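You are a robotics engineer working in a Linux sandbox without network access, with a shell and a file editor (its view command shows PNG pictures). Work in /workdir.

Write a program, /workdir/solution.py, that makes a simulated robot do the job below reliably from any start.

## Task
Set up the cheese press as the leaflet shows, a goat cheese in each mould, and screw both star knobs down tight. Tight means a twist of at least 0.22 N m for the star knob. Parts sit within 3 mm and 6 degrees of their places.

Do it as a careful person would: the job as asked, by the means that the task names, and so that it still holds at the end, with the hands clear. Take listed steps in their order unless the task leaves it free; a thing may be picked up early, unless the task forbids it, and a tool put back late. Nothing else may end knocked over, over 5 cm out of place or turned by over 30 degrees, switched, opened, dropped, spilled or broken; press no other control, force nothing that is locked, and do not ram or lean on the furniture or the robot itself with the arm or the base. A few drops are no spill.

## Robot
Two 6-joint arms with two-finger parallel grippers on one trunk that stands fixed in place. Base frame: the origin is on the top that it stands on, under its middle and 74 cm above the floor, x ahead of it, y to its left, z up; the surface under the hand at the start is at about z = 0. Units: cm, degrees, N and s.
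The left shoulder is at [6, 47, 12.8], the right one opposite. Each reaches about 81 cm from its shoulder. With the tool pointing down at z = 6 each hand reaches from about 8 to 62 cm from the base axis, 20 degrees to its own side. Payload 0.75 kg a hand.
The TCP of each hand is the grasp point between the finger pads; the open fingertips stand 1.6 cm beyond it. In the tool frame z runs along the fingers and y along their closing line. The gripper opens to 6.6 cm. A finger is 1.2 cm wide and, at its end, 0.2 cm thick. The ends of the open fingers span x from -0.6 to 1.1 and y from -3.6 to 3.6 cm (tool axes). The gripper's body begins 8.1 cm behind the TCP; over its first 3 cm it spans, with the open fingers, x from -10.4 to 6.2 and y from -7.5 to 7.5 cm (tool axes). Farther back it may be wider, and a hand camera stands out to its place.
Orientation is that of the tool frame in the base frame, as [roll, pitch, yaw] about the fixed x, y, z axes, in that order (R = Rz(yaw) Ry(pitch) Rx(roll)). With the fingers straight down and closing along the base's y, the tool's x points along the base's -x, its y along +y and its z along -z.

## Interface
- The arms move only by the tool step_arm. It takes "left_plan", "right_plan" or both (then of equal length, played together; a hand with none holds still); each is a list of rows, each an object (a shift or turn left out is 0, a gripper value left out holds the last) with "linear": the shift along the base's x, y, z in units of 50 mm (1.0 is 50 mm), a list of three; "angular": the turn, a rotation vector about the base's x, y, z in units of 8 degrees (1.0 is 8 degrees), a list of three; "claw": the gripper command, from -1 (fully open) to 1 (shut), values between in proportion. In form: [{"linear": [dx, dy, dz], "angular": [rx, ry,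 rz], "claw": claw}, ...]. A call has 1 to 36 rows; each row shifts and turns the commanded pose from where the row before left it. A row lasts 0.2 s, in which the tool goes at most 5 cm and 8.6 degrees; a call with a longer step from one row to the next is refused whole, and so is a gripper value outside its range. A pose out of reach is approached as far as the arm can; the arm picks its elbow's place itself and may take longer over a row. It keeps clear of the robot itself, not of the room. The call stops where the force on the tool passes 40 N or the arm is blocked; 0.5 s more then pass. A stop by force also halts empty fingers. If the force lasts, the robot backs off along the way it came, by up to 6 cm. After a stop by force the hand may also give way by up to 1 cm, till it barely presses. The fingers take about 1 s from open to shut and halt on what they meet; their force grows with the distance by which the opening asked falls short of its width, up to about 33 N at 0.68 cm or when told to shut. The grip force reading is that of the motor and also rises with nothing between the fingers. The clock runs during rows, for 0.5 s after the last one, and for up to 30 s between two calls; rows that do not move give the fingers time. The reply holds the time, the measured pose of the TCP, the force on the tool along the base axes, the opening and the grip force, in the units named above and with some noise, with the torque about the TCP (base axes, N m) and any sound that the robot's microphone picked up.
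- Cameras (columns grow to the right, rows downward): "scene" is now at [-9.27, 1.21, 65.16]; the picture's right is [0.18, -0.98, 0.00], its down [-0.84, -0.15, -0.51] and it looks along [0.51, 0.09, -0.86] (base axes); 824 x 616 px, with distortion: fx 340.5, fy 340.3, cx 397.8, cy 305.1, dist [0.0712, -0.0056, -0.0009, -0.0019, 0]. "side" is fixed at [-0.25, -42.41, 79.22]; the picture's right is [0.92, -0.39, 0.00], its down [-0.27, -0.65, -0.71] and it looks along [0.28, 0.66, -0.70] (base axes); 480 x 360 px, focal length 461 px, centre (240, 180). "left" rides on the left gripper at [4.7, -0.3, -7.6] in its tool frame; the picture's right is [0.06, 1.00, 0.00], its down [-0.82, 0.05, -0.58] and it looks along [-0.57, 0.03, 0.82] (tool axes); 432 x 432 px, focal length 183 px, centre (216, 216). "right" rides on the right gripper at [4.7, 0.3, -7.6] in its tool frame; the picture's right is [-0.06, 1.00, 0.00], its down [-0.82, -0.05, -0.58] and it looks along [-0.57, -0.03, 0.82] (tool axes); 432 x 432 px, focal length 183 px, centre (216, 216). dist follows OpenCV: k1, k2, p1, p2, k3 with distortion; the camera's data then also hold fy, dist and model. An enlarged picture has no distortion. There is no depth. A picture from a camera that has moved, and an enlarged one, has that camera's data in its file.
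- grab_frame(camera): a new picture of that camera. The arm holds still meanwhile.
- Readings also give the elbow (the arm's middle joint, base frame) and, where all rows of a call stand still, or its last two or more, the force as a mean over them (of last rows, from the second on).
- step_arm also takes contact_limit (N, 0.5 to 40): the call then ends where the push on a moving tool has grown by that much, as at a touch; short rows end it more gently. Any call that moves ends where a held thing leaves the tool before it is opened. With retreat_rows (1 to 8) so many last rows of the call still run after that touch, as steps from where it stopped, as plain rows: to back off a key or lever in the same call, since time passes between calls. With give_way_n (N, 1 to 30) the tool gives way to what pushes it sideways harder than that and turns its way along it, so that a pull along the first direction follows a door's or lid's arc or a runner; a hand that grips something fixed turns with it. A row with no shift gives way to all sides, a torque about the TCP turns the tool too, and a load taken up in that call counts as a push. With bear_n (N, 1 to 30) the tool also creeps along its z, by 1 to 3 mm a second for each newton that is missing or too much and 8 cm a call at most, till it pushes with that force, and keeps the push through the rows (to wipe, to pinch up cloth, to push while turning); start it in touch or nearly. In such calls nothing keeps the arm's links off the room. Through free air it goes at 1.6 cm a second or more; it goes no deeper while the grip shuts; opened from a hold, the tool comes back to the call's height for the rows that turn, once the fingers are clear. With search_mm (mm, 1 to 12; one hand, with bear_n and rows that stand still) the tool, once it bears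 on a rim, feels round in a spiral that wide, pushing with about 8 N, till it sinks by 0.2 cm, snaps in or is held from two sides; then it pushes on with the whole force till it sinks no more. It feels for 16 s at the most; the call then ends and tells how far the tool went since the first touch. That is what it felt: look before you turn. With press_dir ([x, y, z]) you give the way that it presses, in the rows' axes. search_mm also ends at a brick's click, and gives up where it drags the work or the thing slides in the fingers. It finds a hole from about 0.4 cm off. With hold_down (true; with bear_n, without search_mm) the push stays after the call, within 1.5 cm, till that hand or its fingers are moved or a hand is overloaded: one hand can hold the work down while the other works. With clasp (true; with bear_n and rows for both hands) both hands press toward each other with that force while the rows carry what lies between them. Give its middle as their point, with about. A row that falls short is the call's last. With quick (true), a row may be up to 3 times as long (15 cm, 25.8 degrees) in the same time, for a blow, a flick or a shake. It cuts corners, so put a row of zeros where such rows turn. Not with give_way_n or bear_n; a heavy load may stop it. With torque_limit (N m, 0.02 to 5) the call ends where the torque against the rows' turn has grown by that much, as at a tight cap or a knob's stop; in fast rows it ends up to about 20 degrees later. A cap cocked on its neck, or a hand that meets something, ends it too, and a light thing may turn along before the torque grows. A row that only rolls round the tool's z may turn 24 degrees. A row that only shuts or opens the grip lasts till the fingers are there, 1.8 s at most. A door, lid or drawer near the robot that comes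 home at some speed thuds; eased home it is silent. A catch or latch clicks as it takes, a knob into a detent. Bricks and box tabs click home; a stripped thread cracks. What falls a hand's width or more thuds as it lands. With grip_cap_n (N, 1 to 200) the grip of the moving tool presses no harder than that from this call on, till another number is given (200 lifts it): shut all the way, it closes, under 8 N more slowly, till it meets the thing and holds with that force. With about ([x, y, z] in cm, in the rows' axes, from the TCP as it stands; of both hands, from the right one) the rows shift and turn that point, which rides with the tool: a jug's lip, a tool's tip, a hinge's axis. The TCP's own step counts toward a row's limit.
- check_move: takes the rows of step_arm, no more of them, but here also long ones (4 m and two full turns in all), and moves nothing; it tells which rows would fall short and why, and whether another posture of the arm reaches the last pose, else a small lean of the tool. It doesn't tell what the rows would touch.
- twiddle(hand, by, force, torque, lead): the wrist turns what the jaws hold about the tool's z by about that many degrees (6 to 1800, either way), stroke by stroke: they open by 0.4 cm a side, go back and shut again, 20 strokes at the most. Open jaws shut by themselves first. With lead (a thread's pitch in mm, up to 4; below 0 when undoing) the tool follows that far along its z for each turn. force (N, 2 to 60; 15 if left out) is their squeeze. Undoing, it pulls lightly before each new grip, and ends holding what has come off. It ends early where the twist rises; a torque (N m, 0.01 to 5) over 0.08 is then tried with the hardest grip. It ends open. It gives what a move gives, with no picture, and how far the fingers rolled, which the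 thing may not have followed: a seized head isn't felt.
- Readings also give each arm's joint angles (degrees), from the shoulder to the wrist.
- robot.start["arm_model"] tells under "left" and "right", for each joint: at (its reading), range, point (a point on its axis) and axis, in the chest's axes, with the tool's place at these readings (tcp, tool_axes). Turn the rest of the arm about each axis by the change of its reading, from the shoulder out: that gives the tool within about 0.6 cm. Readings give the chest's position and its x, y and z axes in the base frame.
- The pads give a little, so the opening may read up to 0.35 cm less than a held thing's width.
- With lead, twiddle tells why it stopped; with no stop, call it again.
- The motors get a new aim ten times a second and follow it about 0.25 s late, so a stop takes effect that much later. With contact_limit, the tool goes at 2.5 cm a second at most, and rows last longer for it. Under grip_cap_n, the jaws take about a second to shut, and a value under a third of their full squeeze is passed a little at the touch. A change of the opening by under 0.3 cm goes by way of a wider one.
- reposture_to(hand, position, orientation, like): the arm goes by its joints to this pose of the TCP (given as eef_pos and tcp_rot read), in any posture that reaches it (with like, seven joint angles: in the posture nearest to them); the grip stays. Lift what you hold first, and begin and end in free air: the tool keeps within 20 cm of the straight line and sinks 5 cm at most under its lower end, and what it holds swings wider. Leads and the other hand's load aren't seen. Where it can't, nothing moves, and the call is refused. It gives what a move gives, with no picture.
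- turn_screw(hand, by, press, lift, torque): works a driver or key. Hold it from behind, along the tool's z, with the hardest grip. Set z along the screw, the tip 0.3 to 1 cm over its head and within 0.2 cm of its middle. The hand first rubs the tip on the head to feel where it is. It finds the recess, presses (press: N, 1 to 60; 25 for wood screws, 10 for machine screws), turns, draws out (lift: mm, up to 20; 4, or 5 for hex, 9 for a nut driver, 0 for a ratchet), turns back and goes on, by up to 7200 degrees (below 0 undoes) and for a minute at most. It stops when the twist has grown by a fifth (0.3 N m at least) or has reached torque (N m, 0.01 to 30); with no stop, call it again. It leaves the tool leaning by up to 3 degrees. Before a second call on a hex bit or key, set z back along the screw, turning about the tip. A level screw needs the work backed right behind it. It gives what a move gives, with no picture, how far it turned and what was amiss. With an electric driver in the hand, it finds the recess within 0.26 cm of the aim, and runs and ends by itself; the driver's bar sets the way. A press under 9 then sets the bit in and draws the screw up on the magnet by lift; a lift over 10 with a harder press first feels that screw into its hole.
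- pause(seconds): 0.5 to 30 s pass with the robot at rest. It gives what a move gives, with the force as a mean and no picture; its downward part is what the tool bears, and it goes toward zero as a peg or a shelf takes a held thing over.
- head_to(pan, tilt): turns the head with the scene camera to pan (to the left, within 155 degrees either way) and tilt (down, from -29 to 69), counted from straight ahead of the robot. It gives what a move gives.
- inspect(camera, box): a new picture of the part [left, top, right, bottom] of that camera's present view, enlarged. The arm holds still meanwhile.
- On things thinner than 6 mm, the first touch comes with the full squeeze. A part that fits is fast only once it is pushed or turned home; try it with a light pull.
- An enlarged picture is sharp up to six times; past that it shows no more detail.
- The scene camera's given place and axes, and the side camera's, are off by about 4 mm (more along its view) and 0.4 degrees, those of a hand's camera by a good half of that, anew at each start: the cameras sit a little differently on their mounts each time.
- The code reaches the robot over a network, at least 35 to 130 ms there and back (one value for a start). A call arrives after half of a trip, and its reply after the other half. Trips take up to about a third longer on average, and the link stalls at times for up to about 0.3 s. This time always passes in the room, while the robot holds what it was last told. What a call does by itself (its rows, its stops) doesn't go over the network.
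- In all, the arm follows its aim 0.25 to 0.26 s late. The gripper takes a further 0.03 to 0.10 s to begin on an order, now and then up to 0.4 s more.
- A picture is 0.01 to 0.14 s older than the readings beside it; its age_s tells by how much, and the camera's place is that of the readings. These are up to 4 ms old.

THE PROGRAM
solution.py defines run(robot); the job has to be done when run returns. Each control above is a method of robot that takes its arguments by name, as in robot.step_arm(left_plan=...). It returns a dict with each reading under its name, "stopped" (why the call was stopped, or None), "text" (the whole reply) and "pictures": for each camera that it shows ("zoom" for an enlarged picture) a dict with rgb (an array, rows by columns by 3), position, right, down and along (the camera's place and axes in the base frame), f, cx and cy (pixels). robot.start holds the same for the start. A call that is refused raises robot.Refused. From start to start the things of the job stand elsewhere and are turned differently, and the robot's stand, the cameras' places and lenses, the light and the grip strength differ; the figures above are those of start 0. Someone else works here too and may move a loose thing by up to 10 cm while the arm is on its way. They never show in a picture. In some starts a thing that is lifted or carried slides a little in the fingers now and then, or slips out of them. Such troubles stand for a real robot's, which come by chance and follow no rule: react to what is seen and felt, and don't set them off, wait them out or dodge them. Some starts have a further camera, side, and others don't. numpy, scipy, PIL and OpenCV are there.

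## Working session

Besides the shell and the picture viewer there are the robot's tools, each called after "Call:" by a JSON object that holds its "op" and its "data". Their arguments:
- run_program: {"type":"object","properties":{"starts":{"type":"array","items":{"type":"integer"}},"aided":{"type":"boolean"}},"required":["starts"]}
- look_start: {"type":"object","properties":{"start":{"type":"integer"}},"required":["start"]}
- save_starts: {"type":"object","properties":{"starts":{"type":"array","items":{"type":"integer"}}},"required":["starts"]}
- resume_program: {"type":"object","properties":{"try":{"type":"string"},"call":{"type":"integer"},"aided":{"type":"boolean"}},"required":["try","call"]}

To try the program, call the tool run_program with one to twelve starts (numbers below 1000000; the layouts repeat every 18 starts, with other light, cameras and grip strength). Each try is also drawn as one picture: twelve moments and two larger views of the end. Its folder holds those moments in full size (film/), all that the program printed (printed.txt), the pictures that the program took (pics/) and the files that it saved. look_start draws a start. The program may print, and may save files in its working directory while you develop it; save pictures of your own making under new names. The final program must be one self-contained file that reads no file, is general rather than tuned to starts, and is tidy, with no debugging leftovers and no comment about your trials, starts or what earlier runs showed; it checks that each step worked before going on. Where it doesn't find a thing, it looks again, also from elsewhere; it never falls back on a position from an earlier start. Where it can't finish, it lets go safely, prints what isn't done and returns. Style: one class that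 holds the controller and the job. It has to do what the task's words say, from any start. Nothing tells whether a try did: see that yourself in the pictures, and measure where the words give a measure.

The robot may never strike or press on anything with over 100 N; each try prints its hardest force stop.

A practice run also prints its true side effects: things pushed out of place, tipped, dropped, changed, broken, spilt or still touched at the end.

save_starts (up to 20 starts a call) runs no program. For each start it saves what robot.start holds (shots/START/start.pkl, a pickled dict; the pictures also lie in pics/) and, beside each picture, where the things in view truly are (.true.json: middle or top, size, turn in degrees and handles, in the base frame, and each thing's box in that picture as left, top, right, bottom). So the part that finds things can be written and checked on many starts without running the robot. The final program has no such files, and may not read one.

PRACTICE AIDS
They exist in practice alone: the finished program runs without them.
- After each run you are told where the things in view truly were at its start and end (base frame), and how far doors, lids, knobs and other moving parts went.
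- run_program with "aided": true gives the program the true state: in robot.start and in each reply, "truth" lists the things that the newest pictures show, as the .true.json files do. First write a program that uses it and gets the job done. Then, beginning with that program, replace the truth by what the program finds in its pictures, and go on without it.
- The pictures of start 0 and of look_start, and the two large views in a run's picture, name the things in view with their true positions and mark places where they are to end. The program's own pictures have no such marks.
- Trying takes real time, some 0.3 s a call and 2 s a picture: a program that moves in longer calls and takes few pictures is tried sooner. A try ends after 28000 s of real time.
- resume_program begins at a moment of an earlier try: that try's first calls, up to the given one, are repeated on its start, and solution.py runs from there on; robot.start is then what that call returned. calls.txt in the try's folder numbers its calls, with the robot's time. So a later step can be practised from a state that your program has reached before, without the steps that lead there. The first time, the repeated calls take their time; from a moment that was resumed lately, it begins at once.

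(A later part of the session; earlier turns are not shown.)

Call:
{"op": "run_program", "data": {"starts": [95,96,97,98,99,118,119,120,121,122,123,124]}}

```text
start 95: the program ran to its end; ended at 1044 s after 659 calls; force stops 0; side effects: none; picture: runs/026_start95/film.png
truly, at the start (base frame, cm): press base middle [19.4, 1.6, 9.4], turned -83.0 degrees; drain plate middle [33.5, -1.3, 1.5], turned -88.0 degrees; cheese mould middle [17.0, 25.5, 2.8], turned -123.0 degrees; goat cheese middle [20.5, 36.0, 3.1], turned -90.0 degrees; follower middle [22.0, 46.2, 2.0], turned -88.0 degrees; cheese mould middle [28.4, 27.0, 2.8], turned -77.0 degrees; goat cheese middle [28.5, 36.0, 3.1], turned -90.0 degrees; follower middle [29.7, 45.6, 2.0], turned -88.0 degrees; cheese mould middle [35.8, 22.5, 2.8], turned -88.0 degrees; goat cheese middle [36.5, 36.0, 3.1], turned -90.0 degrees; follower middle [46.8, 42.9, 2.0], turned -88.0 degrees; press bar middle [46.0, -2.1, 0.8], turned -89.0 degrees; spring collar middle [34.1, -20.5, 0.4], turned -120.0 degrees; spring collar middle [40.8, 3.3, 0.4], turned -90.0 degrees; spring middle [39.4, 12.7, 1.8], turned -98.0 degrees; spring collar middle [40.6, -3.5, 0.4], turned -94.0 degrees
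truly, at the end (base frame, cm): press base middle [19.4, 1.6, 9.4], turned -83.0 degrees; drain plate middle [19.4, 1.7, 3.9], turned -83.0 degrees; cheese mould middle [20.3, -4.8, 5.6], turned -143.0 degrees; goat cheese middle [20.4, -4.8, 5.1], turned -128.0 degrees; follower middle [32.9, -8.2, 2.0], turned 137.0 degrees; cheese mould middle [18.7, 8.3, 5.6], turned -85.0 degrees; goat cheese middle [18.7, 8.3, 5.1], turned -109.0 degrees; follower middle [18.7, 8.2, 9.0], turned 159.0 degrees; cheese mould middle [19.3, 1.5, 5.6], turned -96.0 degrees; goat cheese middle [19.4, 1.7, 5.1], turned -127.0 degrees; follower middle [38.9, 8.8, 1.6], turned -15.0 degrees; press bar middle [46.0, -2.1, 0.8], turned -89.0 degrees; spring collar middle [34.1, -20.5, 0.4], turned -120.0 degrees; spring collar middle [40.8, 3.3, 0.4], turned -90.0 degrees; spring middle [39.4, 12.7, 1.8], turned -98.0 degrees; spring collar middle [40.6, -3.5, 0.4], turned -94.0 degrees

start 96: the program ran to its end; ended at 1150 s after 1072 calls; force stops 0; side effects: none; picture: runs/026_start96/film.png
truly, at the start (base frame, cm): press base middle [17.4, 5.9, 9.4], turned -89.0 degrees; drain plate middle [32.9, 2.3, 1.5], turned -100.0 degrees; cheese mould middle [18.2, 26.3, 2.8], turned -87.0 degrees; goat cheese middle [20.6, 35.2, 3.1], turned -88.0 degrees; follower middle [19.4, 44.6, 2.0], turned -109.0 degrees; cheese mould middle [29.2, 26.1, 2.8], turned -84.0 degrees; goat cheese middle [28.6, 35.4, 3.1], turned -88.0 degrees; follower middle [28.5, 45.4, 2.0], turned -113.0 degrees; cheese mould middle [36.5, 26.6, 2.8], turned -90.0 degrees; goat cheese middle [36.6, 35.6, 3.1], turned -88.0 degrees; follower middle [47.6, 41.1, 2.0], turned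 -103.0 degrees; press bar middle [46.1, -0.6, 0.8], turned -90.0 degrees; spring collar middle [34.5, -20.8, 0.4], turned -65.0 degrees; spring collar middle [40.9, 2.5, 0.4], turned -90.0 degrees; spring middle [40.5, 15.4, 1.8], turned -94.0 degrees; spring collar middle [40.8, -5.4, 0.4], turned -88.0 degrees
truly, at the end (base frame, cm): press base middle [17.3, 6.2, 9.4], turned -89.0 degrees; drain plate middle [17.3, 6.2, 3.9], turned -89.0 degrees; cheese mould middle [17.3, 12.7, 5.6], turned -86.0 degrees; goat cheese middle [17.2, 12.6, 5.1], turned -105.0 degrees; follower middle [17.3, 12.7, 9.0], turned -168.0 degrees; cheese mould middle [17.5, -0.3, 5.6], turned -98.0 degrees; goat cheese middle [17.5, -0.3, 5.1], turned -115.0 degrees; follower middle [17.4, -0.3, 9.0], turned 158.0 degrees; cheese mould middle [17.4, 6.3, 5.6], turned -120.0 degrees; goat cheese middle [17.3, 6.2, 5.1], turned -149.0 degrees; follower middle [17.4, 6.2, 9.0], turned -177.0 degrees; press bar middle [17.4, 6.3, 11.8], turned -89.0 degrees; spring collar middle [17.7, -7.3, 13.0], turned -35.0 degrees; spring collar middle [17.1, 19.7, 17.4], turned -105.0 degrees; spring middle [17.7, -7.3, 15.2], turned -83.0 degrees; spring collar middle [17.6, -7.3, 17.4], turned -24.0 degrees

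start 97: the program ran to its end; ended at 1237 s after 1180 calls; force stops 0; side effects: none; picture: runs/026_start97/film.png
truly, at the start (base frame, cm): press base middle [18.1, 4.7, 9.4], turned -103.0 degrees; drain plate middle [33.2, 1.6, 1.5], turned -95.0 degrees; cheese mould middle [14.7, 26.8, 2.8], turned -104.0 degrees; goat cheese middle [24.2, 35.5, 3.1], turned -87.0 degrees; follower middle [14.8, 35.8, 2.0], turned -77.0 degrees; cheese mould middle [29.1, 26.3, 2.8], turned -93.0 degrees; goat cheese middle [32.2, 35.9, 3.1], turned -87.0 degrees; follower middle [20.5, 47.0, 2.0], turned -90.0 degrees; cheese mould middle [39.8, 26.3, 2.8], turned -98.0 degrees; goat cheese middle [40.2, 36.4, 3.1], turned -87.0 degrees; follower middle [36.3, 46.6, 2.0], turned -76.0 degrees; press bar middle [47.0, 4.5, 0.8], turned -90.0 degrees; spring collar middle [39.3, -15.7, 0.4], turned -73.0 degrees; spring collar middle [40.5, 3.2, 0.4], turned -86.0 degrees; spring middle [36.8, 17.4, 1.8], turned -119.0 degrees; spring collar middle [41.5, -6.1, 0.4], turned -78.0 degrees
truly, at the end (base frame, cm): press base middle [18.2, 4.5, 9.4], turned -104.0 degrees; drain plate middle [18.2, 4.6, 3.9], turned -104.0 degrees; cheese mould middle [19.7, 10.9, 5.6], turned -88.0 degrees; goat cheese middle [16.6, -1.9, 5.1], turned -129.0 degrees; follower middle [19.7, 10.9, 9.0], turned -107.0 degrees; cheese mould middle [18.1, 4.6, 5.6], turned -124.0 degrees; goat cheese middle [19.8, 10.7, 5.1], turned -127.0 degrees; follower middle [18.1, 4.7, 9.0], turned -81.0 degrees; cheese mould middle [16.5, -1.7, 5.6], turned -129.0 degrees; goat cheese middle [18.0, 4.8, 5.1], turned -152.0 degrees; follower middle [16.5, -1.7, 9.0],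 turned -151.0 degrees; press bar middle [18.1, 4.4, 11.8], turned -104.0 degrees; spring collar middle [14.8, -8.6, 13.0], turned -36.0 degrees; spring collar middle [21.5, 17.6, 17.4], turned -116.0 degrees; spring middle [21.5, 17.6, 15.2], turned -116.0 degrees; spring collar middle [14.8, -8.6, 17.4], turned -37.0 degrees

start 98: the program ran to its end; ended at 1547 s after 1590 calls; force stops 0; side effects: none; picture: runs/026_start98/film.png
truly, at the start (base frame, cm): press base middle [16.9, 3.4, 9.4], turned -74.0 degrees; drain plate middle [33.0, 0.2, 1.5], turned -94.0 degrees; cheese mould middle [16.7, 26.0, 2.8], turned -65.0 degrees; goat cheese middle [19.0, 36.3, 3.1], turned -89.0 degrees; follower middle [20.3, 46.6, 2.0], turned -64.0 degrees; cheese mould middle [25.5, 26.5, 2.8], turned -69.0 degrees; goat cheese middle [27.0, 36.5, 3.1], turned -89.0 degrees; follower middle [28.7, 45.3, 2.0], turned -94.0 degrees; cheese mould middle [34.4, 26.5, 2.8], turned -97.0 degrees; goat cheese middle [35.0, 36.7, 3.1], turned -89.0 degrees; follower middle [37.0, 49.8, 2.0], turned -118.0 degrees; press bar middle [46.5, -0.2, 0.8], turned -91.0 degrees; spring collar middle [29.6, -21.0, 0.4], turned -103.0 degrees; spring collar middle [40.2, 3.6, 0.4], turned -81.0 degrees; spring middle [39.6, 15.4, 1.8], turned -123.0 degrees; spring collar middle [40.7, -1.5, 0.4], turned -90.0 degrees
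truly, at the end (base frame, cm): press base middle [16.5, 4.5, 9.4], turned -76.0 degrees; drain plate middle [16.5, 4.5, 3.9], turned -76.0 degrees; cheese mould middle [16.6, 4.6, 5.6], turned -111.0 degrees; goat cheese middle [16.5, 4.5, 5.1], turned -118.0 degrees; follower middle [14.9, 10.8, 9.0], turned -140.0 degrees; cheese mould middle [18.1, -1.8, 5.6], turned -142.0 degrees; goat cheese middle [18.0, -1.8, 5.1], turned -129.0 degrees; follower middle [16.5, 4.5, 9.0], turned -170.0 degrees; cheese mould middle [15.0, 10.8, 5.6], turned -173.0 degrees; goat cheese middle [15.1, 10.7, 5.1], turned 176.0 degrees; follower middle [18.1, -1.9, 9.0], turned 166.0 degrees; press bar middle [16.4, 4.4, 11.8], turned -76.0 degrees; spring collar middle [19.7, -8.6, 13.0], turned -39.0 degrees; spring collar middle [13.2, 17.6, 17.4], turned 141.0 degrees; spring middle [19.6, -8.6, 15.2], turned -142.0 degrees; spring collar middle [19.7, -8.5, 17.4], turned -109.0 degrees

start 99: the program ran to its end; ended at 1144 s after 1034 calls; force stops 0; side effects: none; picture: runs/026_start99/film.png
truly, at the start (base frame, cm): press base middle [20.5, 5.4, 9.4], turned -95.0 degrees; drain plate middle [33.2, -2.2, 1.5], turned -92.0 degrees; cheese mould middle [8.5, 15.8, 2.8], turned -107.0 degrees; goat cheese middle [19.1, 36.1, 3.1], turned -89.0 degrees; follower middle [19.7, 49.9, 2.0], turned -103.0 degrees; cheese mould middle [26.9, 26.1, 2.8], turned -93.0 degrees; goat cheese middle [27.1, 36.2, 3.1], turned -89.0 degrees; follower middle [28.7, 47.9, 2.0], turned -86.0 degrees; cheese mould middle [35.8, 25.8, 2.8], turned -80.0 degrees; goat cheese middle [35.1, 36.4, 3.1], turned -89.0 degrees; follower middle [46.1, 42.0,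 2.0], turned -109.0 degrees; press bar middle [47.0, 0.0, 0.8], turned -93.0 degrees; spring collar middle [37.5, -16.8, 0.4], turned -60.0 degrees; spring collar middle [40.7, 3.9, 0.4], turned -94.0 degrees; spring middle [38.4, 14.2, 1.8], turned -90.0 degrees; spring collar middle [40.1, -1.5, 0.4], turned -84.0 degrees
truly, at the end (base frame, cm): press base middle [20.5, 5.5, 9.4], turned -95.0 degrees; drain plate middle [20.6, 5.5, 3.9], turned -95.0 degrees; cheese mould middle [20.5, 5.6, 5.6], turned -80.0 degrees; goat cheese middle [21.2, 12.3, 5.1], turned -106.0 degrees; follower middle [21.2, 12.2, 9.0], turned 177.0 degrees; cheese mould middle [21.1, 12.2, 5.6], turned -77.0 degrees; goat cheese middle [19.9, -0.9, 5.1], turned -136.0 degrees; follower middle [20.0, -1.1, 9.0], turned -165.0 degrees; cheese mould middle [20.0, -1.0, 5.6], turned -100.0 degrees; goat cheese middle [20.5, 5.8, 5.1], turned -139.0 degrees; follower middle [20.5, 5.7, 9.0], turned 172.0 degrees; press bar middle [20.5, 5.5, 11.8], turned -95.0 degrees; spring collar middle [19.5, -8.1, 13.0], turned -25.0 degrees; spring collar middle [21.5, 19.0, 17.4], turned -100.0 degrees; spring middle [19.5, -8.1, 15.2], turned -86.0 degrees; spring collar middle [19.5, -8.1, 17.4], turned -44.0 degrees

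start 118: the program ran to its end; ended at 1057 s after 906 calls; force stops 0; side effects: none; picture: runs/026_start118/film.png
truly, at the start (base frame, cm): press base middle [20.0, 4.7, 9.4], turned -98.0 degrees; drain plate middle [34.1, 0.3, 1.5], turned -91.0 degrees; cheese mould middle [16.1, 25.5, 2.8], turned -86.0 degrees; goat cheese middle [21.3, 36.7, 3.1], turned -91.0 degrees; follower middle [10.4, 35.1, 2.0], turned -76.0 degrees; cheese mould middle [26.9, 25.7, 2.8], turned -82.0 degrees; goat cheese middle [29.3, 36.6, 3.1], turned -91.0 degrees; follower middle [28.1, 45.4, 2.0], turned -73.0 degrees; cheese mould middle [35.4, 25.3, 2.8], turned -111.0 degrees; goat cheese middle [37.3, 36.4, 3.1], turned -91.0 degrees; follower middle [37.8, 49.0, 2.0], turned -118.0 degrees; press bar middle [47.5, 3.3, 0.8], turned -90.0 degrees; spring collar middle [34.9, -20.0, 0.4], turned -82.0 degrees; spring collar middle [42.3, 3.6, 0.4], turned -100.0 degrees; spring middle [43.1, 14.6, 1.8], turned -76.0 degrees; spring collar middle [29.7, -16.1, 0.4], turned -122.0 degrees
truly, at the end (base frame, cm): press base middle [20.0, 4.7, 9.4], turned -98.0 degrees; drain plate middle [20.0, 4.6, 3.9], turned -98.0 degrees; cheese mould middle [20.1, 4.7, 5.6], turned -63.0 degrees; goat cheese middle [20.9, 11.3, 5.1], turned -125.0 degrees; follower middle [20.9, 11.3, 9.0], turned -69.0 degrees; cheese mould middle [20.9, 11.2, 5.6], turned -75.0 degrees; goat cheese middle [20.0, 4.9, 5.1], turned -124.0 degrees; follower middle [20.0, 4.7, 9.0], turned -141.0 degrees; cheese mould middle [19.0, -1.8, 5.6], turned -119.0 degrees; goat cheese middle [19.0, -2.0, 5.1], turned -147.0 degrees; follower middle [19.0, -1.8, 9.0],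 turned 159.0 degrees; press bar middle [20.0, 4.7, 11.8], turned -98.0 degrees; spring collar middle [18.1, -8.6, 13.0], turned -32.0 degrees; spring collar middle [21.8, 18.0, 13.0], turned -174.0 degrees; spring middle [18.1, -8.8, 15.2], turned -91.0 degrees; spring collar middle [20.6, -9.3, 2.8], turned -133.0 degrees

start 119: the program ran to its end; ended at 1289 s after 1221 calls; force stops 0; side effects: none; picture: runs/026_start119/film.png
truly, at the start (base frame, cm): press base middle [19.4, 4.1, 9.4], turned -96.0 degrees; drain plate middle [34.5, -4.2, 1.5], turned -91.0 degrees; cheese mould middle [12.8, 25.0, 2.8], turned -87.0 degrees; goat cheese middle [20.0, 36.0, 3.1], turned -92.0 degrees; follower middle [18.6, 47.2, 2.0], turned -121.0 degrees; cheese mould middle [28.9, 25.1, 2.8], turned -83.0 degrees; goat cheese middle [28.0, 35.7, 3.1], turned -92.0 degrees; follower middle [30.1, 47.8, 2.0], turned -91.0 degrees; cheese mould middle [36.8, 24.9, 2.8], turned -106.0 degrees; goat cheese middle [36.0, 35.5, 3.1], turned -92.0 degrees; follower middle [45.4, 39.7, 2.0], turned -77.0 degrees; press bar middle [47.0, 4.5, 0.8], turned -90.0 degrees; spring collar middle [27.9, -22.7, 0.4], turned -98.0 degrees; spring collar middle [42.0, 2.9, 0.4], turned -93.0 degrees; spring middle [36.2, 15.0, 1.8], turned -99.0 degrees; spring collar middle [42.0, -2.1, 0.4], turned -74.0 degrees
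truly, at the end (base frame, cm): press base middle [19.6, 4.1, 9.4], turned -96.0 degrees; drain plate middle [19.5, 4.1, 3.9], turned -96.0 degrees; cheese mould middle [19.4, 4.2, 5.6], turned -59.0 degrees; goat cheese middle [20.2, 10.9, 5.1], turned -119.0 degrees; follower middle [20.1, 10.8, 9.0], turned 170.0 degrees; cheese mould middle [18.7, -2.5, 5.6], turned -91.0 degrees; goat cheese middle [18.6, -2.5, 5.1], turned -143.0 degrees; follower middle [19.3, 4.3, 9.0], turned 178.0 degrees; cheese mould middle [20.1, 10.7, 5.6], turned -144.0 degrees; goat cheese middle [19.4, 4.4, 5.1], turned -147.0 degrees; follower middle [18.7, -2.5, 9.0], turned -144.0 degrees; press bar middle [19.6, 4.2, 11.8], turned -96.0 degrees; spring collar middle [18.2, -9.3, 13.0], turned -61.0 degrees; spring collar middle [21.0, 17.7, 17.4], turned -99.0 degrees; spring middle [20.9, 17.6, 15.2], turned -134.0 degrees; spring collar middle [18.1, -9.3, 17.4], turned -50.0 degrees

start 120: the program ran to its end; ended at 1505 s after 1207 calls; force stops 0; side effects: none; picture: runs/026_start120/film.png
truly, at the start (base frame, cm): press base middle [21.7, 2.9, 9.4], turned -94.0 degrees; drain plate middle [34.2, -0.4, 1.5], turned -88.0 degrees; cheese mould middle [6.1, 15.6, 2.8], turned -127.0 degrees; goat cheese middle [24.9, 35.5, 3.1], turned -91.0 degrees; follower middle [19.9, 49.3, 2.0], turned -98.0 degrees; cheese mould middle [29.1, 24.9, 2.8], turned -76.0 degrees; goat cheese middle [32.9, 35.3, 3.1], turned -91.0 degrees; follower middle [27.4, 44.7, 2.0], turned -71.0 degrees; cheese mould middle [37.7, 26.4, 2.8], turned -83.0 degrees; goat cheese middle [40.9, 35.2, 3.1], turned -91.0 degrees; follower middle [41.4, 46.8, 2.0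], turned -115.0 degrees; press bar middle [45.9, 3.8, 0.8], turned -90.0 degrees; spring collar middle [37.7, -14.7, 0.4], turned -81.0 degrees; spring collar middle [40.8, 3.8, 0.4], turned -90.0 degrees; spring middle [40.8, 13.7, 1.8], turned -91.0 degrees; spring collar middle [40.7, -1.2, 0.4], turned -92.0 degrees
truly, at the end (base frame, cm): press base middle [21.7, 2.9, 9.4], turned -94.0 degrees; drain plate middle [21.7, 2.9, 3.9], turned -94.0 degrees; cheese mould middle [21.2, -3.7, 5.6], turned -87.0 degrees; goat cheese middle [21.3, -3.5, 5.1], turned -137.0 degrees; follower middle [22.3, 9.4, 9.0], turned -172.0 degrees; cheese mould middle [21.8, 3.0, 5.6], turned -94.0 degrees; goat cheese middle [22.3, 9.3, 5.1], turned -143.0 degrees; follower middle [21.7, 2.9, 9.0], turned -136.0 degrees; cheese mould middle [22.2, 9.4, 5.6], turned -118.0 degrees; goat cheese middle [21.7, 3.1, 5.1], turned 162.0 degrees; follower middle [21.2, -3.7, 9.0], turned 169.0 degrees; press bar middle [21.6, 2.9, 11.8], turned -94.0 degrees; spring collar middle [20.6, -10.6, 13.0], turned -40.0 degrees; spring collar middle [22.6, 16.4, 17.4], turned -58.0 degrees; spring middle [20.5, -10.6, 15.2], turned -42.0 degrees; spring collar middle [20.6, -10.6, 17.4], turned -102.0 degrees

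start 121: the program ran to its end; ended at 1327 s after 1370 calls; force stops 0; side effects: none; picture: runs/026_start121/film.png
truly, at the start (base frame, cm): press base middle [17.8, 5.7, 9.4], turned -94.0 degrees; drain plate middle [31.1, -4.6, 1.5], turned -84.0 degrees; cheese mould middle [14.5, 27.6, 2.8], turned -93.0 degrees; goat cheese middle [21.7, 36.6, 3.1], turned -91.0 degrees; follower middle [19.1, 49.1, 2.0], turned -125.0 degrees; cheese mould middle [23.7, 26.4, 2.8], turned -92.0 degrees; goat cheese middle [29.7, 36.4, 3.1], turned -91.0 degrees; follower middle [30.0, 46.7, 2.0], turned -87.0 degrees; cheese mould middle [35.6, 25.2, 2.8], turned -92.0 degrees; goat cheese middle [37.7, 36.2, 3.1], turned -91.0 degrees; follower middle [38.9, 46.2, 2.0], turned -74.0 degrees; press bar middle [47.0, 4.5, 0.8], turned -90.0 degrees; spring collar middle [41.4, -11.9, 0.4], turned -93.0 degrees; spring collar middle [39.6, 1.5, 0.4], turned -97.0 degrees; spring middle [31.1, 11.7, 1.8], turned -114.0 degrees; spring collar middle [41.6, -3.9, 0.4], turned -83.0 degrees
truly, at the end (base frame, cm): press base middle [18.1, 6.0, 9.4], turned -93.0 degrees; drain plate middle [18.2, 6.0, 3.9], turned -93.0 degrees; cheese mould middle [18.2, 6.0, 5.6], turned -130.0 degrees; goat cheese middle [17.8, -0.5, 5.1], turned -152.0 degrees; follower middle [18.7, 12.6, 9.0], turned 173.0 degrees; cheese mould middle [17.7, -0.5, 5.6], turned -79.0 degrees; goat cheese middle [18.6, 12.6, 5.1], turned -123.0 degrees; follower middle [17.6, -0.4, 9.0], turned 165.0 degrees; cheese mould middle [18.7, 12.7, 5.6], turned -124.0 degrees; goat cheese middle [18.2, 6.0, 5.1], turned -165.0 degrees; follower middle [18.1, 6.0, 9.0], turned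 -152.0 degrees; press bar middle [18.1, 6.0, 11.8], turned -93.0 degrees; spring collar middle [17.4, -7.5, 13.0], turned -69.0 degrees; spring collar middle [18.8, 19.5, 17.4], turned -99.0 degrees; spring middle [18.8, 19.5, 15.2], turned -117.0 degrees; spring collar middle [17.4, -7.6, 17.4], turned -40.0 degrees

start 122: the program ran to its end; ended at 1431 s after 1263 calls; force stops 0; side effects: none; picture: runs/026_start122/film.png
truly, at the start (base frame, cm): press base middle [21.9, 1.3, 9.4], turned -87.0 degrees; drain plate middle [33.6, -1.4, 1.5], turned -86.0 degrees; cheese mould middle [10.9, 25.5, 2.8], turned -115.0 degrees; goat cheese middle [15.0, 36.4, 3.1], turned -90.0 degrees; follower middle [20.6, 49.2, 2.0], turned -66.0 degrees; cheese mould middle [20.2, 22.4, 2.8], turned -98.0 degrees; goat cheese middle [23.0, 36.3, 3.1], turned -90.0 degrees; follower middle [28.9, 46.9, 2.0], turned -120.0 degrees; cheese mould middle [35.1, 25.5, 2.8], turned -86.0 degrees; goat cheese middle [31.0, 36.3, 3.1], turned -90.0 degrees; follower middle [42.8, 47.6, 2.0], turned -121.0 degrees; press bar middle [46.3, 4.0, 0.8], turned -87.0 degrees; spring collar middle [31.6, -19.2, 0.4], turned -119.0 degrees; spring collar middle [40.7, 1.2, 0.4], turned -87.0 degrees; spring middle [38.9, 14.8, 1.8], turned -86.0 degrees; spring collar middle [40.7, -6.3, 0.4], turned -84.0 degrees
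truly, at the end (base frame, cm): press base middle [22.4, 1.9, 9.4], turned -84.0 degrees; drain plate middle [22.4, 1.8, 3.9], turned -84.0 degrees; cheese mould middle [23.0, -4.8, 5.6], turned -79.0 degrees; goat cheese middle [21.7, 8.4, 5.1], turned -148.0 degrees; follower middle [21.6, 8.3, 9.0], turned -133.0 degrees; cheese mould middle [21.7, 8.4, 5.6], turned -123.0 degrees; goat cheese middle [22.9, -4.8, 5.1], turned -128.0 degrees; follower middle [23.1, -4.9, 9.0], turned 170.0 degrees; cheese mould middle [22.5, 1.9, 5.6], turned -99.0 degrees; goat cheese middle [22.5, 1.7, 5.1], turned -111.0 degrees; follower middle [22.6, 1.8, 9.0], turned 140.0 degrees; press bar middle [22.4, 1.9, 11.8], turned -84.0 degrees; spring collar middle [23.8, -11.6, 13.0], turned -39.0 degrees; spring collar middle [21.0, 15.3, 17.4], turned -81.0 degrees; spring middle [23.7, -11.7, 15.2], turned -74.0 degrees; spring collar middle [23.7, -11.6, 17.4], turned -93.0 degrees

start 123: the program ran to its end; ended at 1168 s after 1218 calls; force stops 0; side effects: none; picture: runs/026_start123/film.png
truly, at the start (base frame, cm): press base middle [20.2, 5.6, 9.4], turned -82.0 degrees; drain plate middle [34.1, -1.0, 1.5], turned -93.0 degrees; cheese mould middle [20.7, 27.0, 2.8], turned -86.0 degrees; goat cheese middle [17.2, 35.9, 3.1], turned -90.0 degrees; follower middle [21.6, 50.0, 2.0], turned -77.0 degrees; cheese mould middle [28.2, 27.3, 2.8], turned -95.0 degrees; goat cheese middle [25.2, 36.0, 3.1], turned -90.0 degrees; follower middle [29.9, 45.3, 2.0], turned -106.0 degrees; cheese mould middle [38.6, 25.8, 2.8], turned -93.0 degrees; goat cheese middle [33.2, 36.0, 3.1], turned -90.0 degrees; follower middle [37.1, 49.3, 2.0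], turned -70.0 degrees; press bar middle [45.7, 4.3, 0.8], turned -90.0 degrees; spring collar middle [35.2, -16.9, 0.4], turned -91.0 degrees; spring collar middle [40.9, 2.5, 0.4], turned -90.0 degrees; spring middle [41.0, 13.7, 1.8], turned -99.0 degrees; spring collar middle [40.9, -3.4, 0.4], turned -93.0 degrees
truly, at the end (base frame, cm): press base middle [20.5, 5.3, 9.4], turned -83.0 degrees; drain plate middle [20.4, 5.3, 3.9], turned -83.0 degrees; cheese mould middle [21.1, -1.2, 5.6], turned -109.0 degrees; goat cheese middle [20.5, 5.4, 5.1], turned -121.0 degrees; follower middle [21.1, -1.2, 9.0], turned -161.0 degrees; cheese mould middle [20.5, 5.3, 5.6], turned -123.0 degrees; goat cheese middle [19.6, 11.6, 5.1], turned -111.0 degrees; follower middle [20.5, 5.3, 9.0], turned -173.0 degrees; cheese mould middle [19.6, 11.7, 5.6], turned -122.0 degrees; goat cheese middle [21.1, -1.1, 5.1], turned -142.0 degrees; follower middle [19.6, 11.7, 9.0], turned -124.0 degrees; press bar middle [20.5, 5.2, 11.8], turned -83.0 degrees; spring collar middle [22.1, -8.2, 17.4], turned -101.0 degrees; spring collar middle [18.9, 18.7, 17.4], turned -96.0 degrees; spring middle [22.0, -8.2, 15.2], turned -61.0 degrees; spring collar middle [22.1, -8.2, 13.0], turned -54.0 degrees

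start 124: the program ran to its end; ended at 1460 s after 1407 calls; force stops 0; side effects: none; picture: runs/026_start124/film.png
truly, at the start (base frame, cm): press base middle [21.7, 3.9, 9.4], turned -98.0 degrees; drain plate middle [38.7, 2.5, 1.5], turned -86.0 degrees; cheese mould middle [21.0, 26.9, 2.8], turned -69.0 degrees; goat cheese middle [25.5, 36.0, 3.1], turned -90.0 degrees; follower middle [21.4, 46.6, 2.0], turned -94.0 degrees; cheese mould middle [33.9, 26.3, 2.8], turned -85.0 degrees; goat cheese middle [33.5, 36.0, 3.1], turned -90.0 degrees; follower middle [30.3, 46.1, 2.0], turned -88.0 degrees; cheese mould middle [44.3, 25.8, 2.8], turned -120.0 degrees; goat cheese middle [41.5, 36.0, 3.1], turned -90.0 degrees; follower middle [51.7, 33.4, 2.0], turned -81.0 degrees; press bar middle [52.0, 4.5, 0.8], turned -90.0 degrees; spring collar middle [38.5, -21.1, 0.4], turned -74.0 degrees; spring collar middle [46.0, 3.4, 0.4], turned -104.0 degrees; spring middle [45.1, 13.3, 1.8], turned -86.0 degrees; spring collar middle [36.5, -13.4, 0.4], turned -101.0 degrees
truly, at the end (base frame, cm): press base middle [21.6, 3.9, 9.4], turned -98.0 degrees; drain plate middle [21.6, 3.9, 3.9], turned -98.0 degrees; cheese mould middle [22.6, 10.5, 5.6], turned -91.0 degrees; goat cheese middle [20.7, -2.4, 5.1], turned -125.0 degrees; follower middle [21.6, 4.0, 9.0], turned -161.0 degrees; cheese mould middle [21.6, 4.0, 5.6], turned -120.0 degrees; goat cheese middle [21.6, 3.9, 5.1], turned -147.0 degrees; follower middle [22.5, 10.6, 9.0], turned -155.0 degrees; cheese mould middle [20.7, -2.5, 5.6], turned -144.0 degrees; goat cheese middle [22.5, 10.5, 5.1], turned -146.0 degrees; follower middle [20.6, -2.6, 9.0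], turned -135.0 degrees; press bar middle [21.6, 4.0, 11.8], turned -98.0 degrees; spring collar middle [19.8, -9.5, 17.4], turned -76.0 degrees; spring collar middle [23.4, 17.4, 17.4], turned -150.0 degrees; spring middle [19.7, -9.5, 15.2], turned -55.0 degrees; spring collar middle [19.9, -9.4, 13.0], turned -67.0 degrees
```

```bash
cd /workdir; for s in 95 96 97 98 99 118 119 120 121 122 123 124; do echo "=== $s"; grep -h "DROP\|MISHAP\|Not done\|END\|Traceback\|Error" runs/026_start$s/log.txt | cut -c1-150; done
```

```text
=== 95
 283  283 MISHAP the cheese is not where it was
 353  361 DROP follower [29.64 28.59  9.38]
 355  365 MISHAP the follower has slipped out of the fingers
 391  427 MISHAP the left arm was stopped: stopped in row 2 (left hand): the held thing left the tool; the commanded pose is now the measured one
 521  604 DROP follower [21.92  2.47 11.76]
 523  608 MISHAP the follower has slipped out of the fingers
 543  657 MISHAP no follower can be brought to its place
 561  711 MISHAP the follower is not where it was expected
 580  759 MISHAP no follower can be brought to its place
 599  817 MISHAP no follower can be brought to its place
 618  876 MISHAP no follower can be brought to its place
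 637  941 MISHAP no follower can be brought to its place
 656 1007 MISHAP no follower can be brought to its place
Not done: a follower is not in its place.
Not done: a follower is not in its place.
Not done: a bar is not in its place.
Not done: a collar is not in its place.
Not done: a collar is not in its place.
Not done: a spring is not in its place.
Not done: a spring is not in its place.
Not done: a collar is not in its place.
Not done: a collar is not in its place.
Not done: a knob is not in its place.
Not done: a knob is not in its place.
Not done: a knob is not tight.
Not done: a knob is not tight.
END 659 1044.2
=== 96
 445  462 DROP bar [28.04 -0.08 16.92]
 447  464 MISHAP the bar has slipped out of the fingers
 670  680 DROP spring [33.98  4.3   3.33]
 672  685 MISHAP the spring has slipped out of the fingers
 778  795 MISHAP the spring has slipped out of the fingers
 790  815 MISHAP the spring is not where it was
END 1072 1150.0
=== 97
 380  368 DROP follower [25.26 13.28 11.99]
 382  372 MISHAP the follower has slipped out of the fingers
 405  417 MISHAP the follower is not where it was
 472  550 MISHAP the left hand does not get to its place
1041 1073 DROP knob [29.84  0.39  3.56]
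1043 1076 MISHAP the knob has slipped out of the fingers
END 1180 1236.5
=== 98
 458  471 MISHAP the bar is not where it was
 747  687 MISHAP the bar did not go into its place
 794  746 MISHAP the bar has turned in the fingers
1039  954 DROP collar [19.85 -8.63 22.14]
1041  958 MISHAP the collar has slipped out of the fingers
1172 1106 DROP spring [28.73 -0.86  4.35]
1174 1112 MISHAP the spring has slipped out of the fingers
1356 1290 DROP collar [23.05  8.41 16.47]
1358 1294 MISHAP the collar has slipped out of the fingers
END 1590 1546.9
=== 99
 171  184 DROP mould [22.01 12.1   9.89]
 173  189 MISHAP the mould has slipped out of the fingers
 293  348 DROP cheese [21.85 12.03 11.97]
 295  354 MISHAP the cheese has slipped out of the fingers
END 1034 1144.4
=== 118
 435  427 DROP bar [20.82  3.42 21.27]
 437  430 MISHAP the bar has slipped out of the fingers
 773  735 DROP collar [19.56 -9.3  20.67]
 775  739 MISHAP the collar has slipped out of the fingers
 803  783 MISHAP the collar is not where it was
 820  817 MISHAP no collar can be brought to its place
 837  859 MISHAP no collar can be brought to its place
 856  910 MISHAP no collar can be brought to its place
 872  952 MISHAP no collar can be brought to its place
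 888  996 MISHAP no collar can be brought to its place
Not done: a collar is not in its place.
Not done: a collar is not in its place.
Not done: a knob is not in its place.
Not done: a knob is not in its place.
Not done: a knob is not tight.
Not done: a knob is not tight.
END 906 1056.9
=== 119
  30   40 DROP plate [21.81  3.41  5.93]
  32   44 MISHAP the plate has slipped out of the fingers
  99  139 MISHAP the plate does not sit in its place
 188  235 MISHAP the mould is not where it was
 440  494 DROP follower [33.97 44.14  4.02]
 442  499 MISHAP the follower has slipped out of the fingers
 555  620 MISHAP the follower has turned in the fingers
END 1221 1289.4
=== 120
 263  266 MISHAP the cheese has slipped out of the fingers
 731  754 DROP spring [32.09 -0.46  3.72]
 733  759 MISHAP the spring has slipped out of the fingers
1011 1038 DROP knob [27.31 -3.97 13.27]
1013 1041 MISHAP the knob has slipped out of the fingers
1035 1085 MISHAP the knob is not where it was expected
1056 1123 MISHAP no knob can be brought to its place
1079 1163 MISHAP the knob is not where it was
1100 1197 MISHAP the knob is not where it was
1136 1305 MISHAP the knob is not where it was expected
1192 1475 MISHAP the knob is not where it was expected
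END 1207 1504.7
=== 121
  18   23 MISHAP the plate is not where it was
 123  139 MISHAP the mould has turned in the fingers
 337  350 DROP cheese [35.4  24.48  6.73]
 339  355 MISHAP the cheese has slipped out of the fingers
 552  577 DROP follower [28.05 27.62  9.99]
 554  581 MISHAP the follower has slipped out of the fingers
 722  715 MISHAP the bar has turned in the fingers
END 1370 1326.7
=== 122
 129  136 DROP mould [33.92 18.37  4.9 ]
 131  142 MISHAP the mould has slipped out of the fingers
 154  216 MISHAP the mould is not where it was
 291  438 MISHAP the cheese has slipped out of the fingers
 823  968 MISHAP the spring has slipped out of the fingers
1073 1210 DROP knob [34.33 14.33  2.83]
1075 1213 MISHAP the knob has slipped out of the fingers
END 1263 1431.1
=== 123
 480  456 DROP bar [42.51  2.74  6.67]
 482  459 MISHAP the bar has slipped out of the fingers
 581  555 DROP collar [ 30.37 -10.73  12.75]
 583  559 MISHAP the collar has slipped out of the fingers
END 1218 1168.3
=== 124
  57   58 MISHAP the plate does not sit in its place
 255  242 DROP cheese [42.17 32.54  4.23]
 257  247 MISHAP the cheese has slipped out of the fingers
 785  709 MISHAP the spring is not where it was
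 855  782 DROP spring [27.18 -3.1  13.24]
 857  787 MISHAP the spring has slipped out of the fingers
 879  823 MISHAP no spring can be brought to its place
 895  866 MISHAP no spring can be brought to its place
 911  912 MISHAP no spring can be brought to its place
1161 1208 MISHAP the collar has turned in the fingers
END 1407 1460.1
```

```bash
cd /workdir && awk '$1>=345 && $1<=585' runs/026_start95/log.txt | grep -v "steer\|lower" | cut -c1-230
```

```text
 352  357     in hand [-0.03  0.01  0.03 -0.06  0.2   0.  ] 0.68 68
 361  375    press [-0.01 -0.    0.    0.    0.    0.04] [-0.01  0.   -0.01 -0.    0.   -0.  ] 0.96 0.79
 366  375 survey {} bas(20.0,1.4):0.79 bar(46.3,-2.4):0.96 boa(28.8,35.7):0.74 fol(47.2,42.5):0.93 fol(30.1,45.3):0.96 spr(39.9,12.4):0.88 spr(44.0,17.9):0.84 kno(45.5,24.0):0.89 kno(34.7,13.4):0.80 col(41.0,-3.7):1.00 col(41.2,3.
 370  394    look left [-0.13  0.05 -0.01  0.04 -0.05  0.08] [0.84] col:0.96 col:1.00 kno:0.84 kno:0.62 spr:0.90 spr:0.94 boa:0.97 bar:0.90
 374  403    look left [-0.01 -0.06  0.04  0.09  0.03  0.26] [0.7] [ -0.14  -0.08   0.27 -15.8   11.41  -6.77] *fol:0.79 col:1.00 col:1.00 kno:0.78 spr:0.83 mou:0.46 boa:1.00 bar:0.90 pla:0.70 bas:0.68
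 378  416    look left [ 0.03 -0.1  -0.02  0.33  0.21 -0.  ] [0.77] [-0.04  0.   -0.2  -0.08  0.14 -7.54] *fol:0.88 kno:0.74 spr:1.00 fol:1.00 boa:1.00 bas:0.59
 381  417    look left [-0.01  0.08 -0.03  0.28 -0.02  0.02] [0.48] [ 0.    0.08  0.3   0.09  8.28 -0.8 ] *fol:0.71 kno:0.33 kno:0.02 fol:0.17 boa:1.00
 391  427 MISHAP the left arm was stopped: stopped in row 2 (left hand): the held thing left the tool; the commanded pose is now the measured one
 397  436    press [-0.02 -0.01  0.    0.    0.   -0.01] [-0.01 -0.01 -0.   -0.01  0.   -0.  ] 0.96 0.79
 402  436 survey {} bas(19.9,1.4):0.79 bar(46.3,-2.4):0.95 boa(28.8,35.7):0.73 fol(47.2,42.5):0.95 fol(30.1,45.3):0.97 spr(39.9,12.4):0.87 spr(44.0,17.9):0.84 kno(45.5,24.0):0.89 kno(34.7,13.4):0.79 col(41.0,-3.8):1.00 col(41.2,3.
 406  455    look left [-0.04 -0.1  -0.08  0.16 -0.22 -0.03] [0.79] kno:0.74 spr:0.81 fol:0.94 boa:1.00 bar:0.97 bas:1.00
 410  466    look left [ 0.08  0.1   0.12 -0.22  0.16  0.06] [0.65] [ 0.02  0.01  0.02  0.2   2.49 -0.07] *fol:0.70 kno:0.61 mou:0.59 mou:0.78 mou:0.66 boa:1.00 pla:0.62 bas:0.67
 414  500    look left [ 0.02 -0.01  0.03  0.11 -0.15 -0.27] [0.56] [-0.01  0.02  0.07  0.44 -0.22  0.64] *fol:0.90 kno:0.88 kno:0.00 boa:1.00 pla:0.37 bas:0.94
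 417  502    look left [ 0.01  0.03 -0.01  0.11  0.02  0.08] [0.55] [ 0.    0.08 -0.14  1.   -2.07 -0.31] *fol:0.61 kno:0.06 fol:0.06 boa:0.98 bas:0.95
 436  518     in hand [ 0.05 -0.01 -0.01 -0.16  1.84  0.44] 0.54 118
 439  524     in hand [-0.01  0.03  0.09  0.04  0.12 -0.12] 0.66 59
 439  524    look left [-0.09  0.04  0.06 -0.04  0.07  0.12] [1.0] col:1.00 col:1.00 bar:1.00
 443  526     in hand [-0.06  0.01  0.06 -0.01 -5.39  0.02] 0.79 130
 443  526    look left [-0.01  0.02 -0.01  0.02  0.11  0.04] [1.0] col:1.00 col:1.00 bar:1.00
 451  531     in hand [-0.01  0.01  0.05  0.05 -0.11 -0.1 ] 0.81 130
 455  534    look left [ 0.   -0.02  0.07 -0.13 -0.05 -0.02] [0.98] [-0.84 -0.18  0.07  0.71  0.33  0.  ] *fol:0.75 col:1.00 col:1.00 bar:1.00
 459  543    look left [-0.12  0.04  0.04 -0.1   0.04 -0.23] [0.8] [-0.08  0.15  0.    0.    0.    0.  ] *fol:0.90 fol:0.87 boa:1.00
 463  545    look left [-0.03  0.01 -0.09 -0.32 -0.03 -0.07] [0.88] [-0.03 -0.03  0.    0.    0.    0.  ] *fol:0.82 fol:0.90 boa:1.00
 474  554     in hand [-0.09  0.   -0.08  0.09  0.02  0.  ] 0.83 65
 476  560     in hand [ 0.    0.01 -0.03 -0.01 -0.12 -0.  ] 0.94 32
 476  560    look left [ 0.01 -0.01 -0.1   0.03  0.15  0.04] [0.69] col:1.00 col:1.00 kno:0.88 che:0.21 mou:0.92 mou:0.88 pla:1.00 bas:0.52
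 479  562     in hand [ 0.01 -0.01 -0.02  0.05 -0.02  0.  ] 0.9 65
 479  562    look left [ 0.01 -0.01  0.02  0.04 -0.04  0.  ] [0.77] col:0.96 col:1.00 kno:0.82 che:0.76 mou:0.66 mou:0.99 pla:0.95 bas:0.48
 492  571     in hand [ 0.1   0.09 -0.13 -0.06  0.15 -0.  ] 0.69 69
 495  572     in hand [-0.03 -0.01  0.03 -0.19 -0.21  0.  ] 0.53 67
 500  576    look left [-0.02 -0.01  0.01 -0.03  0.07  0.04] [0.83] [-0.14 -0.08 -0.07 -0.68 -0.28  0.01] *fol:0.69 col:0.96 col:0.97 kno:0.80 che:0.96 mou:0.80 mou:0.90 mou:1.00 pla:0.88 bas:0.62
 504  585    look left [ 0.05 -0.05  0.03  0.06 -0.05 -0.02] [0.72] [0.12 0.05 0.   0.   0.   0.  ] *fol:0.81 boa:0.93
 507  587    look left [ 0.01  0.02 -0.09 -0.26  0.15 -0.  ] [0.84] [-0.01  0.01  0.    0.    0.    0.  ] *fol:0.81 boa:1.00
 520  598     in hand [-0.04 -0.04  0.19  0.14 -1.25  0.  ] 0.67 71
 529  620    press [-0.01 -0.    0.    0.    0.    0.01] [-0.01  0.    0.   -0.    0.   -0.  ] 0.95 0.8
 529  620    gone collar [41.28  8.23  0.  ] 0.2
 534  620    stray collar 0.32 [12.68 14.82  1.19] [0.96 0.19 0.21]
 534  620 survey {'collar': 1} bas(19.9,1.4):0.80 bar(46.3,-2.4):0.94 boa(28.8,35.7):0.69 spr(39.9,12.4):0.85 spr(44.0,17.9):0.82 kno(45.5,24.0):0.91 kno(34.8,13.6):0.76 col(40.9,-3.8):1.00 col(41.2,3.0):0.91 col(34.5,-20.7):0.95 
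 538  646    look left [-0.11 -0.   -0.06  0.04 -0.7   0.13] [0.89] col:0.90 col:1.00 kno:1.00 spr:0.90 spr:0.71 bar:0.99 bas:1.00
 542  655    look left [-0.02 -0.02 -0.01 -0.08  0.03 -0.14] [0.88] [ -0.12  -0.07   0.25 -25.65  -0.3   -7.67] *fol:0.64 fol:0.96 col:1.00 col:0.95 col:1.00 kno:0.95 spr:0.94 spr:0.88 bar:0.98
 548  686    press [-0.01  0.    0.    0.    0.   -0.01] [-0.01  0.   -0.   -0.    0.    0.  ] 0.95 0.78
 553  686    stray collar 0.3 [12.67 14.82  1.13] [-0.39  0.19  0.9 ]
 553  686 survey {'collar': 1} bas(19.9,1.4):0.78 bar(46.3,-2.4):0.92 boa(28.8,35.7):0.69 spr(39.9,12.4):0.87 spr(44.0,17.9):0.82 kno(45.5,24.0):0.89 kno(34.8,13.6):0.78 col(40.9,-3.8):1.00 col(41.2,3.0):0.90 col(34.5,-20.7):0.94 
 557  701    look left [-0.09  0.    0.05  0.1   0.01  0.03] [0.92] fol:1.00 col:0.89 kno:0.98 kno:0.60 spr:1.00 spr:1.00 bar:1.00
 561  711    look left [-0.09  0.01 -0.04 -0.13  0.04  0.11] [0.85] [-0.2  -0.15 -0.   -2.29  0.91 -9.01] *fol:0.38 fol:0.93 col:0.90 col:0.98 col:0.97 kno:0.89 spr:0.52 mou:0.88 bar:0.95 bas:0.58
 566  722    press [-0.   -0.01  0.    0.    0.    0.01] [ 0.   -0.01 -0.   -0.    0.   -0.  ] 0.95 0.77
 571  722    stray collar 0.36 [12.55 14.82  1.41] [0.97 0.15 0.2 ]
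 571  722 survey {'collar': 1} bas(19.9,1.4):0.77 bar(46.3,-2.4):0.93 boa(28.8,35.7):0.60 spr(39.8,12.4):0.87 spr(44.0,17.9):0.82 kno(45.5,24.0):0.89 kno(34.8,13.6):0.78 col(40.9,-3.8):1.00 col(41.1,3.0):0.90 col(34.5,-20.7):0.94 
 575  746    look left [-0.04 -0.02  0.02  0.15 -0.07  0.02] [0.93] fol:0.92 col:0.97 col:0.95 kno:0.95 spr:1.00 spr:0.94 bar:1.00
 579  757    look left [ 0.02  0.05 -0.08 -0.21  0.3  -0.04] [0.77] [-0.03  0.11  0.26 -1.37  0.35 -1.11] *fol:0.52 fol:0.97 col:0.93 kno:0.89 spr:0.74 mou:0.72 mou:0.84 bar:0.79 pla:0.63 bas:0.69
 585  789    press [-0.01  0.    0.    0.    0.   -0.  ] [-0.01  0.   -0.   -0.    0.   -0.  ] 0.95 0.8
```

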